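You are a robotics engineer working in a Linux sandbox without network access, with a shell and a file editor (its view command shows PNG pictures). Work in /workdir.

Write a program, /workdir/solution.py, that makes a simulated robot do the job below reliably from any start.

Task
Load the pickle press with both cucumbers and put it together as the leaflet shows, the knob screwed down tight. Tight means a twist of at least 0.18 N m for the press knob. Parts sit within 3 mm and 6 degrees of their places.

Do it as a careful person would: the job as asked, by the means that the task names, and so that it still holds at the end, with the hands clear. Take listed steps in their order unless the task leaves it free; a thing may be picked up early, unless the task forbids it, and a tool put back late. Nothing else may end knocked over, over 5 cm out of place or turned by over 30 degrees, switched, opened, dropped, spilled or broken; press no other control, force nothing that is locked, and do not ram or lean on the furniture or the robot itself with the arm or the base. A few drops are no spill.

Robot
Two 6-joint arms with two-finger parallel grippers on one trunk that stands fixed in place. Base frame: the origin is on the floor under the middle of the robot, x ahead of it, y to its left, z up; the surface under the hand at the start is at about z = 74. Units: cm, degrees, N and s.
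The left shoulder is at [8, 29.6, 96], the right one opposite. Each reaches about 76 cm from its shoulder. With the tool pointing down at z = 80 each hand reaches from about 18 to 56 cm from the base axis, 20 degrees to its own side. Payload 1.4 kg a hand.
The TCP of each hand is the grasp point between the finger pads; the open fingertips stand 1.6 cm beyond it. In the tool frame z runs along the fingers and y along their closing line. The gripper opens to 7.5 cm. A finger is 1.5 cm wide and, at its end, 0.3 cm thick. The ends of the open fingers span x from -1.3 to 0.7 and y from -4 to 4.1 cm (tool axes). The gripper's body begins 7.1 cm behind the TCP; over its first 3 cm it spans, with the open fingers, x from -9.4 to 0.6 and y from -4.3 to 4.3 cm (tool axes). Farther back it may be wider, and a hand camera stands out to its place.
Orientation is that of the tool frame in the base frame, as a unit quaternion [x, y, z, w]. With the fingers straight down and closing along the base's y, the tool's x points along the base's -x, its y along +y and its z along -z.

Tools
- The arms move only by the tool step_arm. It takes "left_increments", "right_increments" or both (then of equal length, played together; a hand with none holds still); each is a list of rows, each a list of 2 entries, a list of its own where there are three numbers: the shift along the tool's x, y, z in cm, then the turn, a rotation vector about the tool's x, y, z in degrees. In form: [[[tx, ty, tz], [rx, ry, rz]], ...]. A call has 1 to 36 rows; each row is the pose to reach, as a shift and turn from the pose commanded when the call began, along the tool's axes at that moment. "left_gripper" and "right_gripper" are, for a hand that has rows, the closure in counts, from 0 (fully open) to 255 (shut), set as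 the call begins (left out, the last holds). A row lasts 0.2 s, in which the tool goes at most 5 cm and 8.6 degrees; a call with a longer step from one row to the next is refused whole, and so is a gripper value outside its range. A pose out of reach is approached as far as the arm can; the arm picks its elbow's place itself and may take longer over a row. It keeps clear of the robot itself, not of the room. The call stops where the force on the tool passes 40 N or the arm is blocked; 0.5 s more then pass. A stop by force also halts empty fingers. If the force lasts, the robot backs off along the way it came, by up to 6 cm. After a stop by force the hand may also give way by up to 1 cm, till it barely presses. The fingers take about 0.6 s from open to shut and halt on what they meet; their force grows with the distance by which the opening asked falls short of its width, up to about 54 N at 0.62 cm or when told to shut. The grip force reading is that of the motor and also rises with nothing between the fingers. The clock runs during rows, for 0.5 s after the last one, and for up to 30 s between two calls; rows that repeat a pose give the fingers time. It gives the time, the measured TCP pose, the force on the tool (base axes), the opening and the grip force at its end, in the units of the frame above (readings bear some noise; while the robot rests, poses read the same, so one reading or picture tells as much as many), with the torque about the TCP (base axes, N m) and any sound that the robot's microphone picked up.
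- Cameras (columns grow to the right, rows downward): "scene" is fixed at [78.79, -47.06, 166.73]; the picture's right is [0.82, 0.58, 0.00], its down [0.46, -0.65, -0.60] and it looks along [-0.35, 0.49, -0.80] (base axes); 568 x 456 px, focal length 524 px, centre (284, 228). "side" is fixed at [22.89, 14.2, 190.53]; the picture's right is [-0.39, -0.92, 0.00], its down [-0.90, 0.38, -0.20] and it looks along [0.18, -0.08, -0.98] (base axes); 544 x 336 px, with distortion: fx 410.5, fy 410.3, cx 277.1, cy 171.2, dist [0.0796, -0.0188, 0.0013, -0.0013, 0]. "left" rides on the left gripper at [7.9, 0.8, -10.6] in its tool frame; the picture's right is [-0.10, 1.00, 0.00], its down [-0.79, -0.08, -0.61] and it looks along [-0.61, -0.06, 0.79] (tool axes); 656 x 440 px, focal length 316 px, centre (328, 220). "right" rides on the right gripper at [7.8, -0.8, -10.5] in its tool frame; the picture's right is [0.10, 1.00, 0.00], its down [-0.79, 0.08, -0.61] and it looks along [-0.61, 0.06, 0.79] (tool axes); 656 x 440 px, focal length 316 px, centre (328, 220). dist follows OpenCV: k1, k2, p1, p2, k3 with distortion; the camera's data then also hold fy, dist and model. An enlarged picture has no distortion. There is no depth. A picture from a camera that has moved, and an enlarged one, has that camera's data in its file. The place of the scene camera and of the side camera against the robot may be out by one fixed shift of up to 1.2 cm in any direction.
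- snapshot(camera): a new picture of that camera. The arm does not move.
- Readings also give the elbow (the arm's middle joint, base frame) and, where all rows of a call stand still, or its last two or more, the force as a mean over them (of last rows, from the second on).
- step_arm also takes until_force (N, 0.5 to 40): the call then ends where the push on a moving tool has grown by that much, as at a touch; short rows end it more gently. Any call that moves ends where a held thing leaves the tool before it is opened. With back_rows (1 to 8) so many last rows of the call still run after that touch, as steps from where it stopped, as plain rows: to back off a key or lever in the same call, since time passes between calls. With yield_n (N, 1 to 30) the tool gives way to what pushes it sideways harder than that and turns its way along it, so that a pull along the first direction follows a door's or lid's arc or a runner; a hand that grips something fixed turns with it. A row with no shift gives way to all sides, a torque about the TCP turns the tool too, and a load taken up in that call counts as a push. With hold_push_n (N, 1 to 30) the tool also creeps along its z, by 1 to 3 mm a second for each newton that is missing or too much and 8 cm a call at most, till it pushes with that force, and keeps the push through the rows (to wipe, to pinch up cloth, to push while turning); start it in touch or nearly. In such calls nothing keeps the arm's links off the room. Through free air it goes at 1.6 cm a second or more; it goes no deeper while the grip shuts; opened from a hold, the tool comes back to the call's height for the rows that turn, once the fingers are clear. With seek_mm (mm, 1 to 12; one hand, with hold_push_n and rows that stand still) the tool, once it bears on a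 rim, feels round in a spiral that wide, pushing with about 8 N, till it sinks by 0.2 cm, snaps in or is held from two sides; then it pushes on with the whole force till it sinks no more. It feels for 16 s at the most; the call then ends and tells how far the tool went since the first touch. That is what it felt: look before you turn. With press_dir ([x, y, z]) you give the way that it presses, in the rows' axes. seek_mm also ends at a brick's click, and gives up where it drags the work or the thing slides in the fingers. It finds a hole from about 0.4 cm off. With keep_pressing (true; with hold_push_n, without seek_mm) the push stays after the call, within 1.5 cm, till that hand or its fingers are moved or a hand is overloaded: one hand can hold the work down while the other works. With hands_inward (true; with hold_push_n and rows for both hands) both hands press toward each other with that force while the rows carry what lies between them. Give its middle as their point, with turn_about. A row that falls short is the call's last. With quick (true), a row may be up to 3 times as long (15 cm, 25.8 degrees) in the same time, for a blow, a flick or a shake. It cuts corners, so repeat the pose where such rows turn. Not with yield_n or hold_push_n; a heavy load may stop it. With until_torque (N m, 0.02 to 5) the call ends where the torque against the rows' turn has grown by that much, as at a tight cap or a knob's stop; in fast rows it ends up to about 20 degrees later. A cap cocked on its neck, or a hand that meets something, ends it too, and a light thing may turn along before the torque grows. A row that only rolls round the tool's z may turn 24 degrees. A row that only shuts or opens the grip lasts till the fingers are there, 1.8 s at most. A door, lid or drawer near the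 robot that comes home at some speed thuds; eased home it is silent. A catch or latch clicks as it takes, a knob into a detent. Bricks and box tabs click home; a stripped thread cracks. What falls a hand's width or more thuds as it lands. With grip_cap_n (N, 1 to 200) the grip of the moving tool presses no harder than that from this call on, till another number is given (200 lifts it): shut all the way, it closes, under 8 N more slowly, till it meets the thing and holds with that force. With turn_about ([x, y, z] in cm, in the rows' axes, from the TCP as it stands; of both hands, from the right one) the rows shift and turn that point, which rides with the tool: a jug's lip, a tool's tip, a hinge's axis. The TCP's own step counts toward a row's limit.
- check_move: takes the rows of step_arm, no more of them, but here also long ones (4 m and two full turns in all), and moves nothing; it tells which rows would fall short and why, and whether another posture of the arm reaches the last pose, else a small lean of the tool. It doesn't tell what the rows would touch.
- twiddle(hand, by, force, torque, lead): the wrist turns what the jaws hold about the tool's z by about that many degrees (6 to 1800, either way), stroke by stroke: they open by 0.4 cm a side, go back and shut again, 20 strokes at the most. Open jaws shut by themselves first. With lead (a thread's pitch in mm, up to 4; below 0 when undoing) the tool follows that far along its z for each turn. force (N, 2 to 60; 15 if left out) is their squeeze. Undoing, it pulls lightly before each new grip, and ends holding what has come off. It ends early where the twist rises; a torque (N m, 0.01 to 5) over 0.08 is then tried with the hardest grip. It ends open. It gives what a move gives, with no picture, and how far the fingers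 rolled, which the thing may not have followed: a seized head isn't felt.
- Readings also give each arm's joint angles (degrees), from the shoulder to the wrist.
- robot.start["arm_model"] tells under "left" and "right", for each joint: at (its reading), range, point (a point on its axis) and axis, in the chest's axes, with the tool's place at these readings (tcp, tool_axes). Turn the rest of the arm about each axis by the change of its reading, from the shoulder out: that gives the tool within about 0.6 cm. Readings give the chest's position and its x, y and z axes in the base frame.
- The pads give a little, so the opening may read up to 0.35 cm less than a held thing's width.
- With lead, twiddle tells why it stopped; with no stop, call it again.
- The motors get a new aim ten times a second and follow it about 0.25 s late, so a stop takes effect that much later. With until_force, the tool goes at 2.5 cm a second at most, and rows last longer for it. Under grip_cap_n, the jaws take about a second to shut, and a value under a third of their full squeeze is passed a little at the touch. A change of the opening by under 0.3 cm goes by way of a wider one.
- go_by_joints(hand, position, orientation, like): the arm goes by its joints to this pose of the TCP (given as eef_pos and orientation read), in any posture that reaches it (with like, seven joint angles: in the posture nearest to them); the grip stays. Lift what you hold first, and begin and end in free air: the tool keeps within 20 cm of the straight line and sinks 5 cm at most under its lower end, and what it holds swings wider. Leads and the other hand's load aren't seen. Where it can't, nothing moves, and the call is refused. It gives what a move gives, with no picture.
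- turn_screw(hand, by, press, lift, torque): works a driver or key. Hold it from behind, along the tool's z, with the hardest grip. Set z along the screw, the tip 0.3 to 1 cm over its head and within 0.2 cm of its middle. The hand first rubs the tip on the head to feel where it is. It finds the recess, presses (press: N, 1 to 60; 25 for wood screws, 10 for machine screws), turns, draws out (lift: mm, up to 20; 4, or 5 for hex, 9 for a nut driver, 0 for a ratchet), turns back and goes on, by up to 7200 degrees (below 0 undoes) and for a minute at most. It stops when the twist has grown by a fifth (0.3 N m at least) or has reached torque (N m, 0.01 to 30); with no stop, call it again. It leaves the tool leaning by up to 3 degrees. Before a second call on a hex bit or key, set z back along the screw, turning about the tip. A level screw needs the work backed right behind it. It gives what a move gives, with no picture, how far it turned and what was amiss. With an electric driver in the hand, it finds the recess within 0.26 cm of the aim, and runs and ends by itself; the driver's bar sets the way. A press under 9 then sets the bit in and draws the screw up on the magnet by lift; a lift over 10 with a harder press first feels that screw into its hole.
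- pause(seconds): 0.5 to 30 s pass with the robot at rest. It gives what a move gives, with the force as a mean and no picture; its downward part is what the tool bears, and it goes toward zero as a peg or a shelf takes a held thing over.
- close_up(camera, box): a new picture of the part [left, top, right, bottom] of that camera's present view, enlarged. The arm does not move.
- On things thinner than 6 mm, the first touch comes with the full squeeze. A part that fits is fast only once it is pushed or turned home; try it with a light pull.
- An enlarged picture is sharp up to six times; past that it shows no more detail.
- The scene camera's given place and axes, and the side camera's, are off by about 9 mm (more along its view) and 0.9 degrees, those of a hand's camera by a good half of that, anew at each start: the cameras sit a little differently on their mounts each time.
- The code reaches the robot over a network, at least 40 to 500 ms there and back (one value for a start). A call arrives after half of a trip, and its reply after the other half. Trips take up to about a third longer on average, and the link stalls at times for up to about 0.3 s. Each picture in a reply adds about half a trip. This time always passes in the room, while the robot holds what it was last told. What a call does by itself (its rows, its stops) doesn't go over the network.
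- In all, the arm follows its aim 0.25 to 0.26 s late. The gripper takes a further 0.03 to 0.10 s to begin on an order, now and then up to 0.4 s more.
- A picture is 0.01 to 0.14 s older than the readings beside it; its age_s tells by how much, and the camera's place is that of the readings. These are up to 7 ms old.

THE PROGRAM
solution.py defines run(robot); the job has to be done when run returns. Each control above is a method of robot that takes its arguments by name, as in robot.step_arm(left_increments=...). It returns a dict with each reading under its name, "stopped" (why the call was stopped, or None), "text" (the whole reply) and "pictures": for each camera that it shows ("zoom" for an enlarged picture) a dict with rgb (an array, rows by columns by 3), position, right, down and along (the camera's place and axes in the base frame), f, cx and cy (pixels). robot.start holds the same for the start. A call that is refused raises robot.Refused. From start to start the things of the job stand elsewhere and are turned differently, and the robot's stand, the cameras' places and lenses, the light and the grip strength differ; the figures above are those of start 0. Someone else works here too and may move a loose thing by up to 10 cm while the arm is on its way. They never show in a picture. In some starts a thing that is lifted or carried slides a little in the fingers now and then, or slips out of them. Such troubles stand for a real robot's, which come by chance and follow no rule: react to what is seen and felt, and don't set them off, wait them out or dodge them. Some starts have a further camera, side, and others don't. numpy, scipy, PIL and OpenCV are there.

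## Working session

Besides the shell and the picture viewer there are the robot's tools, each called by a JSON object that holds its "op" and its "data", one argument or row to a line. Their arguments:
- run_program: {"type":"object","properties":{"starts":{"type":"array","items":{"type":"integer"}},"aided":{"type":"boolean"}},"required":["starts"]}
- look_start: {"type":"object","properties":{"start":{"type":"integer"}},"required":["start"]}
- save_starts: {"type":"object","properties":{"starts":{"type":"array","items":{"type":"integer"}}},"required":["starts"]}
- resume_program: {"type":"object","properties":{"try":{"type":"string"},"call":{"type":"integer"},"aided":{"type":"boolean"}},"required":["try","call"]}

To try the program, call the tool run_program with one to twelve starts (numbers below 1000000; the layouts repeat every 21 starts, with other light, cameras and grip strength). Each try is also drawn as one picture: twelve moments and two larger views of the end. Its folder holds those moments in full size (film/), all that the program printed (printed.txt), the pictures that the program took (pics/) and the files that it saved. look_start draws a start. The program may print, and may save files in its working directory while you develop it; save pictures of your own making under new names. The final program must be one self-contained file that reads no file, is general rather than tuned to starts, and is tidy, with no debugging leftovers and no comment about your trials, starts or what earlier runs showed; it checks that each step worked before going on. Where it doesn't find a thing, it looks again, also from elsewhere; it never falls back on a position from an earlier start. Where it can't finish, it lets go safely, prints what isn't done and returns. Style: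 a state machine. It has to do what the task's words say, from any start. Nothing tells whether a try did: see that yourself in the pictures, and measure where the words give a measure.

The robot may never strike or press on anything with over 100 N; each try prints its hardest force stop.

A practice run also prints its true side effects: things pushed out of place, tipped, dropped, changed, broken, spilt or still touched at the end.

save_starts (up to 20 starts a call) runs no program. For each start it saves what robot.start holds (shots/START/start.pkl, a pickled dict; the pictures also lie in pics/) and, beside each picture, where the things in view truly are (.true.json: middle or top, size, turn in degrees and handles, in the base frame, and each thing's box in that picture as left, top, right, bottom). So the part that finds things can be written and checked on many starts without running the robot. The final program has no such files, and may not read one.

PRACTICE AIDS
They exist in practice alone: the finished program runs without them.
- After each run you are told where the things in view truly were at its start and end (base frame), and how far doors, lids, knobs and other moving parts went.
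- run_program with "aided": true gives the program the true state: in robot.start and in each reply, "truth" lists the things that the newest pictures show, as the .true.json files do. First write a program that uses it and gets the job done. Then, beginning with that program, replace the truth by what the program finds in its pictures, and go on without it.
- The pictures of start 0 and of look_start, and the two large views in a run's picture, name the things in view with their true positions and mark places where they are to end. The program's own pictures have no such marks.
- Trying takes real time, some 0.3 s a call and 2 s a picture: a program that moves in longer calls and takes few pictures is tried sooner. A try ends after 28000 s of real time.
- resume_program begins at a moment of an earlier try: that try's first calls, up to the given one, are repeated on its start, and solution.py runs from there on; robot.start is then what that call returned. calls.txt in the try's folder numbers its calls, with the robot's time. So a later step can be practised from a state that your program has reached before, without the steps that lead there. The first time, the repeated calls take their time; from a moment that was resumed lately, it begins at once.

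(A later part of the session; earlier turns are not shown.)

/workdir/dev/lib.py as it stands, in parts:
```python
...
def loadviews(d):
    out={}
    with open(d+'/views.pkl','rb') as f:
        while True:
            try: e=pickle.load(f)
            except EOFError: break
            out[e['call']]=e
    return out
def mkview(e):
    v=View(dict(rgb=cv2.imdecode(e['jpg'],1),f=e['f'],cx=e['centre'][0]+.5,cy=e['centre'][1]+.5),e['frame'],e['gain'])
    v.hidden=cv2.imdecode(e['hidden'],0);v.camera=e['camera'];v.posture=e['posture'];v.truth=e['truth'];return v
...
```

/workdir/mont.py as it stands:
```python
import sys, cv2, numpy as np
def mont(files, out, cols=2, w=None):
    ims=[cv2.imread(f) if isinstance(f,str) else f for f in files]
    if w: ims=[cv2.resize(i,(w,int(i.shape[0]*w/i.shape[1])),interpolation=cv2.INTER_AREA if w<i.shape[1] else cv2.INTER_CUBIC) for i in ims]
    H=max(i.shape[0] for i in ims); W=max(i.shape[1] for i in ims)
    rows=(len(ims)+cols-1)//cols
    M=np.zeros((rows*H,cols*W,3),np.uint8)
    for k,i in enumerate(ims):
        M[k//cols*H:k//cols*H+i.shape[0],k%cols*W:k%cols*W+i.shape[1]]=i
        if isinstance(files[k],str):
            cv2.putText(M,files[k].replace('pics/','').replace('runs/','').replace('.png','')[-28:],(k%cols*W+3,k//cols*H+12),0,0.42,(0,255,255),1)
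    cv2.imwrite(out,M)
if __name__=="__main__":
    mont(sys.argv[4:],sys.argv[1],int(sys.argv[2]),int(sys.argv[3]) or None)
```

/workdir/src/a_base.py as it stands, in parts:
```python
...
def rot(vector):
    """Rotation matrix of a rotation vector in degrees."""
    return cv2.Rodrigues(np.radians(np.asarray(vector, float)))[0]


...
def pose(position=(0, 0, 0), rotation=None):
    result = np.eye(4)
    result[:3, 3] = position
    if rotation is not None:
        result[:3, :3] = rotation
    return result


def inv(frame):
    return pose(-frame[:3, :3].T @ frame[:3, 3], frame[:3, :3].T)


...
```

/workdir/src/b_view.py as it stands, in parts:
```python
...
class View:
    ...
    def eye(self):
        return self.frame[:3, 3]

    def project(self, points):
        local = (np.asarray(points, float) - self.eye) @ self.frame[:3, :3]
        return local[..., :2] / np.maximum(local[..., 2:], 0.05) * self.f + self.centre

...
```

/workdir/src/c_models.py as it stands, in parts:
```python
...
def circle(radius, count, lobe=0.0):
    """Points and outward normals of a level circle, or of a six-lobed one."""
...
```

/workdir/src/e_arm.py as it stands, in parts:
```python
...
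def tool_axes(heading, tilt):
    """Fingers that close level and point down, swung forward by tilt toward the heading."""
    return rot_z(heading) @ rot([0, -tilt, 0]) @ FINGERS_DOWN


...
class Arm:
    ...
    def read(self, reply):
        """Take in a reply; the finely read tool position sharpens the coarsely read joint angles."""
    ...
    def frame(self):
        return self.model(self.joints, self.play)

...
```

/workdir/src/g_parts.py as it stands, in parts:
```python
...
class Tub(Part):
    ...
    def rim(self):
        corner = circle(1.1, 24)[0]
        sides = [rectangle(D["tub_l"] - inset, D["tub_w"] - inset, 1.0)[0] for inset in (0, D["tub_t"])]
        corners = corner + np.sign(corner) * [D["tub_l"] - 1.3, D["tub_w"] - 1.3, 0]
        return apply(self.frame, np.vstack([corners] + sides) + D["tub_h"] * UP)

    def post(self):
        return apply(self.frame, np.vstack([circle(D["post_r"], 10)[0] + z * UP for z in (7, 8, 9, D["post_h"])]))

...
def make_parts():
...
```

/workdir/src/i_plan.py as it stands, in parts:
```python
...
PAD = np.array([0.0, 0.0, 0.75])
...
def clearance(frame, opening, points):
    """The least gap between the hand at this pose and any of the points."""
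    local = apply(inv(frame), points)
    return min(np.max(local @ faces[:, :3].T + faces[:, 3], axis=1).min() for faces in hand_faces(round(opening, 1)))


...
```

```bash
cd /workdir && cat > /tmp/a.py <<'E'
exec(open('/workdir/dev/lib.py').read())
parts=make_parts(); tub,c=parts[0],parts[1]; tub.frame=np.eye(4)
for gh in (0.3,):
  for roll in (0,7,9.5,22.5):
    print('roll',roll)
    for off in (-6,-5.2,-4.5,1.9,2.6,3.1,3.9,4.7,5.4,6):
        row=[]
        for tilt in range(0,41,5):
            held=pose(PAD)@inv(pose([off,0,gh],tool_axes(0,tilt)))
            tool=c.seat@pose([0,-1.3*np.radians(roll if roll<11 else 0),0],rot([roll,0,0]))@inv(held)
            row.append('%5.2f/%5.2f'%(min(clearance(tool,o,tub.post()) for o in (2.6,3.4)),clearance(tool,3.4,tub.rim())))
        print('%4.1f'%off,*row)
E
./py /tmp/a.py
```

```text
roll 0
-6.0 -1.03/-0.16 -0.93/-0.15 -0.94/-0.15 -0.72/-0.21 -0.48/-0.22  0.36/-0.31  1.19/-0.41  2.01/-0.59  2.80/-0.82
-5.2 -1.04/-0.16 -1.04/-0.15 -0.95/-0.16 -0.91/-0.21 -0.89/-0.22 -0.35/-0.31  0.45/-0.32  1.24/-0.44  2.02/-0.56
-4.5 -1.04/-0.16 -1.04/-0.15 -1.04/-0.15 -1.00/-0.20 -0.89/-0.21 -0.92/-0.30 -0.20/-0.31  0.57/-0.43  1.34/-0.43
 1.9  0.54/-0.16  0.04/-0.15 -0.67/-0.16 -0.98/-0.21 -1.05/-0.22 -1.04/-0.31 -1.07/-0.32 -1.04/-0.45 -1.07/-0.45
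 2.6  1.24/-0.19  0.74/-0.15  0.02/-0.15 -0.70/-0.21 -1.04/-0.21 -1.24/-0.30 -1.26/-0.31 -1.11/-0.44 -1.04/-0.44
 3.1  1.74/-0.34  1.23/-0.14  0.52/-0.18 -0.21/-0.18 -0.95/-0.26 -1.17/-0.27 -1.43/-0.38 -1.40/-0.39 -1.23/-0.53
 3.9  2.54/-0.66  2.03/-0.20  1.30/-0.18  0.56/-0.19 -0.19/-0.26 -0.95/-0.27 -1.46/-0.38 -1.71/-0.39 -1.61/-0.72
 4.7  3.26/-0.76  2.83/-0.63  2.09/-0.22  1.33/-0.19  0.56/-0.26 -0.23/-0.27 -1.01/-0.38 -1.62/-0.39 -1.88/-1.27
 5.4  3.13/-0.86  2.78/-0.77  2.50/-0.57  2.01/-0.19  1.22/-0.25  0.41/-0.26 -0.41/-0.37 -1.22/-0.38 -1.77/-1.06
 6.0  3.03/-0.86  2.62/-0.78  2.29/-0.68  2.04/-0.58  1.78/-0.24  0.95/-0.24  0.11/-0.35 -0.73/-0.36 -1.48/-0.48
roll 7
-6.0 -1.13/ 0.59 -1.10/ 0.58 -0.96/ 0.56 -0.78/ 0.48 -0.57/ 0.45  0.21/ 0.30  1.07/-0.16  1.91/-0.54  2.73/-0.98
-5.2 -1.13/ 0.59 -1.12/ 0.58 -1.06/ 0.55 -0.99/ 0.49 -0.78/ 0.45 -0.50/ 0.43  0.33/ 0.30  1.15/ 0.04  1.95/-0.45
-4.5 -1.13/ 0.59 -1.14/ 0.58 -1.09/ 0.56 -0.98/ 0.48 -0.92/ 0.46 -0.94/ 0.43 -0.32/ 0.31  0.48/ 0.29  1.27/ 0.09
 1.9  0.59/ 0.22  0.01/ 0.58 -0.72/ 0.55 -1.23/ 0.52 -1.35/ 0.45 -1.34/ 0.42 -1.19/ 0.30 -1.14/ 0.28 -1.13/ 0.12
 2.6  1.29/-0.14  0.71/ 0.48 -0.03/ 0.56 -0.78/ 0.48 -1.34/ 0.45 -1.47/ 0.43 -1.54/ 0.31 -1.38/ 0.29 -1.16/ 0.14
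 3.1  1.78/-0.45  1.21/ 0.20  0.46/ 0.53 -0.30/ 0.50 -1.06/ 0.48 -1.50/ 0.37 -1.72/ 0.35 -1.67/ 0.19 -1.48/-0.24
 3.9  2.58/-0.68  2.00/-0.34  1.25/ 0.25  0.47/ 0.50 -0.31/ 0.48 -1.09/ 0.37 -1.70/ 0.35 -1.92/-0.33 -2.00/-0.79
 4.7  2.93/-0.67  2.65/-0.55  2.03/-0.34  1.25/ 0.20  0.44/ 0.48 -0.37/ 0.37 -1.18/ 0.35 -1.95/-0.26 -1.96/-1.37
 5.4  2.81/-0.74  2.46/-0.64  2.19/-0.46  1.92/-0.33  1.10/ 0.14  0.27/ 0.38 -0.57/ 0.36 -1.41/-0.01 -1.79/-1.07
 6.0  2.70/-0.75  2.30/-0.74  1.98/-0.66  1.74/-0.42  1.57/-0.30  0.81/ 0.10 -0.05/ 0.29 -0.92/ 0.11 -1.40/-0.50
roll 9.5
-6.0 -1.23/ 0.86 -0.99/ 0.84 -0.88/ 0.82 -0.65/ 0.74 -0.39/ 0.63  0.17/ 0.19  1.04/-0.21  1.89/-0.59  2.72/-0.92
-5.2 -1.23/ 0.86 -1.01/ 0.84 -1.03/ 0.81 -0.88/ 0.74 -0.65/ 0.71 -0.37/ 0.59  0.30/ 0.39  1.12/-0.06  1.93/-0.55
-4.5 -1.23/ 0.86 -1.02/ 0.84 -1.08/ 0.78 -1.01/ 0.74 -0.82/ 0.71 -0.56/ 0.60 -0.17/ 0.57  0.45/ 0.42  1.25/-0.05
 1.9  0.61/ 0.11  0.01/ 0.76 -0.74/ 0.81 -1.29/ 0.74 -1.38/ 0.70 -1.41/ 0.61 -1.26/ 0.55 -1.05/ 0.49 -1.08/ 0.37
 2.6  1.31/-0.31  0.70/ 0.37 -0.05/ 0.81 -0.80/ 0.74 -1.37/ 0.71 -1.53/ 0.59 -1.61/ 0.56 -1.45/ 0.42 -1.22/ 0.12
 3.1  1.81/-0.53  1.20/ 0.03  0.44/ 0.69 -0.32/ 0.76 -1.09/ 0.66 -1.58/ 0.63 -1.80/ 0.57 -1.74/ 0.12 -1.54/-0.26
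 3.9  2.61/-0.81  2.00/-0.42  1.23/ 0.10  0.45/ 0.70 -0.33/ 0.66 -1.12/ 0.63 -1.75/ 0.50 -1.93/-0.36 -1.99/-0.80
 4.7  2.85/-0.93  2.57/-0.83  2.02/-0.42  1.23/ 0.13  0.42/ 0.61 -0.40/ 0.63 -1.22/ 0.60 -1.99/-0.31 -1.97/-1.38
 5.4  2.72/-0.94  2.39/-0.85  2.12/-0.74  1.90/-0.43  1.08/ 0.08  0.24/ 0.53 -0.61/ 0.54 -1.46/-0.17 -1.74/-1.06
 6.0  2.62/-0.93  2.23/-0.86  1.91/-0.76  1.67/-0.66  1.50/-0.43  0.78/ 0.05 -0.09/ 0.47 -0.96/ 0.04 -1.36/-0.49
roll 22.5
-6.0 -1.57/ 1.61 -1.01/ 1.58 -0.41/ 1.41  0.24/ 0.84  0.64/ 0.30  1.04/-0.20  1.29/-0.66  1.85/-0.88  2.66/-0.94
-5.2 -1.57/ 1.61 -1.08/ 1.58 -0.55/ 1.53  0.03/ 1.48  0.26/ 1.03  0.61/ 0.49  1.05/-0.03  1.32/-0.42  1.91/-0.64
-4.5 -1.57/ 1.61 -1.14/ 1.58 -0.67/ 1.53 -0.15/ 1.46  0.09/ 1.37  0.25/ 1.02  0.59/ 0.48  1.06/-0.10  1.46/-0.42
 1.9  0.70/-0.67 -0.02/-0.08 -0.78/ 0.71 -1.46/ 1.36 -1.68/ 1.36 -1.65/ 1.13 -1.48/ 0.70 -1.25/ 0.49 -0.96/ 0.15
 2.6  1.40/-0.88  0.68/-0.35 -0.09/ 0.21 -0.87/ 0.91 -1.59/ 1.21 -1.84/ 0.80 -1.83/ 0.47 -1.66/-0.01 -1.41/-0.21
 3.1  1.90/-0.88  1.18/-0.69  0.40/ 0.03 -0.38/ 0.57 -1.17/ 1.14 -1.81/ 0.57 -1.94/ 0.15 -1.94/-0.17 -1.74/-0.59
 3.9  2.68/-0.87  1.98/-0.73  1.19/-0.57  0.39/ 0.10 -0.42/ 0.61 -1.23/ 0.87 -1.92/-0.10 -1.98/-0.72 -1.99/-1.02
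 4.7  2.54/-0.87  2.28/-0.75  1.98/-0.62  1.16/-0.47  0.33/ 0.08 -0.51/ 0.57 -1.34/ 0.24 -1.89/-0.78 -1.99/-1.46
 5.4  2.41/-0.87  2.09/-0.76  1.85/-0.68  1.68/-0.57  0.99/-0.39  0.13/ 0.07 -0.74/ 0.29 -1.49/-0.54 -1.79/-1.07
 6.0  2.30/-0.87  1.93/-0.78  1.64/-0.73  1.43/-0.68  1.28/-0.58  0.67/-0.33 -0.22/ 0.10 -1.03/-0.23 -1.40/-0.49
```

```bash
cd /workdir && cat > /tmp/a.py <<'E'
exec(open('/workdir/dev/lib.py').read())
fs_=[]
for d,calls in (('runs/027_start7',[216,217]),('runs/027_start3',[86,0])):
    V=loadviews(d)
    for c in calls:
        v=mkview(V[c]); im=v.rgb[:,:,::-1].copy()
        for (x,z),col in (((17,86.5),(0,0,255)),((17,80),(0,255,0)),((-8,86.5),(255,0,0))):
            P=np.array([[x,y,z] for y in np.arange(-40,40.1,1.0)]); P=P[(P-v.eye)@v.frame[:3,2]>1]
            for u in v.project(P):
                if np.abs(u).max()<3000: cv2.circle(im,tuple(u.round().astype(int)),2,col,-1)
        f=f'tmp/b{c}.png'; cv2.imwrite(f,im); fs_.append(f)
print(*fs_)
E
./py mont.py tmp/m.png 2 656 $(./py /tmp/a.py)
```

```text
(no output)
```

View /workdir/tmp/m.png

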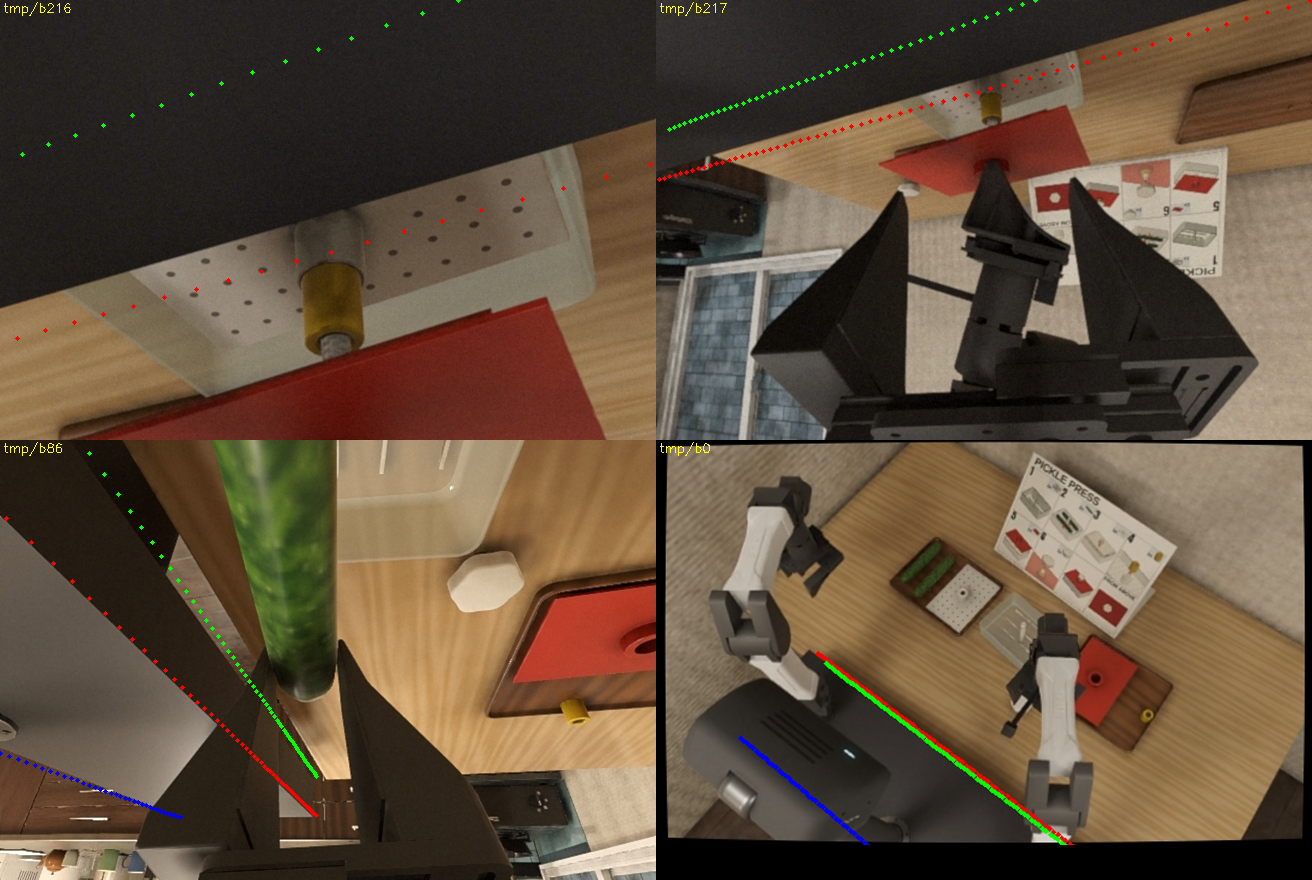

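```bash
cd /workdir && for s in 2 6 9 11; do echo == $s; grep -E "  knob |twists|on thread" runs/027_start$s/notes.txt | sed -E "s/\[\(//; s/l0.0 t0//" | cut -c1-260 | (head -4; tail -6); done
```

```text
== 2
301 612s   on thread [-0.   -0.06  9.52] y-168.0 l0.1 ['[0.  0.  9.6] y-47.0 '] [46.2, 19.5, 79.0], 4.0, 0, 74.0)]
307 629s   knob 0.94 ['[0.  0.  9.5] y128.0 '] [46.2, 19.5, 79.0], 4.0, 0, 74.0)]
312 643s   twists [0.05 0.09 0.04 0.06] ['[0.  0.  9.4] y-61.0 '] [46.2, 19.6, 79.0], 4.0, 0, 74.0)]
317 653s   knob 0.85 ['[0.  0.  9.4] y-61.0 '] [46.2, 19.6, 79.0], 4.0, 0, 74.0)]
== 6
301 557s   on thread [ 0.05 -0.1   9.42] y-169.1 l0.1 ['[0.  0.  9.6] y71.0 '] [45.0, 20.1, 79.0], 4.0, 0, 74.0)]
307 573s   knob 0.9 ['[0.  0.  9.5] y-113.0 '] [44.9, 20.1, 79.0], 4.0, 0, 74.0)]
312 587s   twists [0.02 0.05 0.08 0.08] ['[0.  0.  9.4] y58.0 '] [44.9, 20.1, 79.0], 4.0, 0, 74.0)]
317 596s   knob 0.82 ['[0.  0.  9.4] y58.0 '] [44.9, 20.1, 79.0], 4.0, 0, 74.0)]
== 9
310 602s   on thread [0.05 0.04 9.55] y172.0 l0.3 ['[0.  0.  9.6] y-9.0 '] [31.6, 0.1, 79.0], -92.0, 0, 74.0)]
316 618s   knob 0.95 ['[0.  0.  9.5] y169.0 '] [31.5, 0.2, 79.0], -94.0, 0, 74.0)]
321 633s   twists [0.08 0.1  0.05 0.06] ['[0.  0.  9.4] y-19.0 '] [31.5, 0.2, 79.0], -94.0, 0, 74.0)]
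326 642s   knob 0.86 ['[0.  0.  9.4] y-19.0 '] [31.5, 0.2, 79.0], -94.0, 0, 74.0)]
== 11
257 502s   on thread [-0.04 -0.08  9.14] y-126.4 l0.5 ['[0.  0.  9.6] y-66.0 '] [31.4, -2.0, 79.0], -94.0, 0, 74.0)]
263 519s   knob 0.93 ['[0.  0.  9.5] y110.0 '] [31.4, -1.9, 79.0], -94.0, 0, 74.0)]
268 534s   twists [0.09 0.09 0.11 0.05] ['[0.  0.  9.4] y-78.0 '] [31.3, -1.9, 79.0], -94.0, 0, 74.0)]
273 544s   knob 0.86 ['[0.  0.  9.4] y-79.0 '] [31.4, -1.9, 79.0], -94.0, 0, 74.0)]
```

```bash
cd /workdir && for s in 2 6 9 11; do echo == $s; grep -E "  knob |twists|on thread" runs/027_start$s/notes.txt | sed -E "s/\[\(//; s/l0.0 t0//" | cut -c1-260 | tail -7; done
```

```text
== 2
393 839s   twists [0.05 0.05 0.1  0.07] ['[0.  0.  8.7] y-137.0 '] [46.0, 19.7, 79.0], 4.0, 0, 74.0)]
398 849s   knob 0.15 ['[0.  0.  8.7] y-137.0 '] [46.0, 19.7, 79.0], 4.0, 0, 74.0)]
403 863s   twists [0.09 0.08 0.06 0.06] ['[0.  0.  8.6] y34.0 '] [46.0, 19.7, 79.0], 4.0, 0, 74.0)]
408 873s   knob 0.06 ['[0.  0.  8.6] y34.0 '] [46.0, 19.7, 79.0], 4.0, 0, 74.0)]
430 916s   twists [0.05 0.07 0.02 0.07 0.08 0.07 0.04 0.05 0.1  0.08 0.08 0.07 0.05 0.06 0.08 0.1  0.06 0.08 0.12 0.12 0.12] ['[0.  0.  8.5] y-156.0 '] [45.9, 19.8, 79.0], 4.0, 0, 74.0)]
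435 926s   knob -0.02 ['[0.  0.  8.5] y-156.0 '] [45.9, 19.8, 79.0], 4.0, 0, 74.0)]
439 935s   twists [0.07 0.08 0.07 0.04 0.05 0.1  0.08 0.08 0.07 0.05 0.06 0.08 0.1  0.06 0.08 0.12 0.12 0.12 0.21 0.29 0.38] ['[0.  0.  8.5] y-177.0 '] [46.2, 20.1, 79.0], 1.0, 0, 74.0)]
== 6
392 773s   twists [0.05 0.07 0.05 0.06] ['[0.  0.  8.7] y-16.0 '] [45.0, 20.3, 79.0], 3.0, 0, 74.0)]
397 782s   knob 0.12 ['[0.  0.  8.7] y-16.0 '] [45.0, 20.3, 79.0], 3.0, 0, 74.0)]
419 823s   twists [0.07 0.06 0.08 0.02 0.05 0.05 0.04 0.04 0.08 0.04 0.03 0.05 0.06 0.06 0.06 0.04 0.07 0.07 0.09 0.04 0.04] ['[0.  0.  8.6] y153.0 '] [45.0, 20.4, 79.0], 3.0, 0, 74.0)]
424 832s   knob 0.03 ['[0.  0.  8.6] y153.0 '] [45.0, 20.4, 79.0], 3.0, 0, 74.0)]
446 873s   twists [0.05 0.05 0.07 0.08 0.08 0.08 0.06 0.07 0.07 0.06 0.02 0.03 0.08 0.08 0.11 0.04 0.07 0.12 0.08 0.09 0.15] ['[-0.1   0.01  8.5 ] y-36.0 '] [45.0, 20.4, 79.0], 3.0, 0, 74.0)]
451 883s   knob -0.06 ['[0.  0.  8.5] y-36.0 '] [44.9, 20.4, 79.0], 3.0, 0, 74.0)]
456 893s   twists [0.08 0.08 0.08 0.06 0.07 0.07 0.06 0.02 0.03 0.08 0.08 0.11 0.04 0.07 0.12 0.08 0.09 0.15 0.21 0.28 0.39] ['[ 0.  -0.1  8.5] y-58.0 '] [45.4, 20.9, 79.0], 0.0, 0, 74.0)]
== 9
402 824s   twists [0.04 0.11 0.05 0.07] ['[0.  0.  8.7] y-88.0 '] [31.3, 0.8, 79.0], -97.0, 0, 74.0)]
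407 833s   knob 0.18 ['[0.  0.  8.7] y-89.0 '] [31.3, 0.9, 79.0], -97.0, 0, 74.0)]
412 847s   twists [0.08 0.08 0.07 0.06] ['[0.  0.  8.6] y83.0 '] [31.3, 0.9, 79.0], -97.0, 0, 74.0)]
417 857s   knob 0.1 ['[0.  0.  8.6] y83.0 '] [31.4, 0.9, 79.0], -97.0, 0, 74.0)]
439 898s   twists [0.07 0.13 0.09 0.06 0.11 0.09 0.09 0.11 0.06 0.05 0.05 0.04 0.06 0.1  0.07 0.09 0.11 0.07 0.05 0.1  0.11] ['[0.  0.  8.5] y-106.0 '] [31.3, 1.1, 79.0], -97.0, 0, 74.0)]
444 908s   knob 0.01 ['[0.  0.  8.5] y-106.0 '] [31.3, 1.1, 79.0], -97.0, 0, 74.0)]
451 922s   twists [0.09 0.09 0.11 0.06 0.05 0.05 0.04 0.06 0.1  0.07 0.09 0.11 0.07 0.05 0.1  0.11 0.16 0.24 0.3  0.36 0.45] ['[-0.03  0.1   8.6 ] y-140.0 l0.0 t1'] [30.4, 2.5, 79.1], -106.0, 1, 74.0)]
== 11
348 727s   twists [0.07 0.08 0.09 0.05] ['[0.  0.  8.7] y-148.0 '] [31.0, -1.1, 79.1], -97.0, 0, 74.0)]
353 736s   knob 0.16 ['[0.  0.  8.7] y-148.0 '] [31.0, -1.1, 79.0], -97.0, 0, 74.0)]
359 752s   twists [0.08 0.08 0.14 0.1 ] ['[0.  0.  8.6] y23.0 '] [31.0, -1.1, 79.0], -98.0, 0, 74.0)]
364 762s   knob 0.06 ['[0.  0.  8.6] y23.0 '] [31.0, -1.1, 79.0], -98.0, 0, 74.0)]
386 804s   twists [0.03 0.07 0.06 0.07 0.05 0.08 0.05 0.08 0.09 0.03 0.08 0.07 0.09 0.1  0.07 0.08 0.11 0.07 0.13 0.15 0.15] ['[0.  0.  8.5] y-167.0 '] [30.9, -1.1, 79.0], -98.0, 0, 74.0)]
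391 814s   knob -0.03 ['[0.  0.  8.5] y-167.0 '] [30.9, -1.1, 79.0], -98.0, 0, 74.0)]
397 827s   twists [0.08 0.05 0.08 0.09 0.03 0.08 0.07 0.09 0.1  0.07 0.08 0.11 0.07 0.13 0.15 0.15 0.18 0.22 0.21 0.34 0.49] ['[0.  0.  8.5] y155.0 '] [30.5, -0.6, 79.0], -102.0, 0, 74.0)]
```

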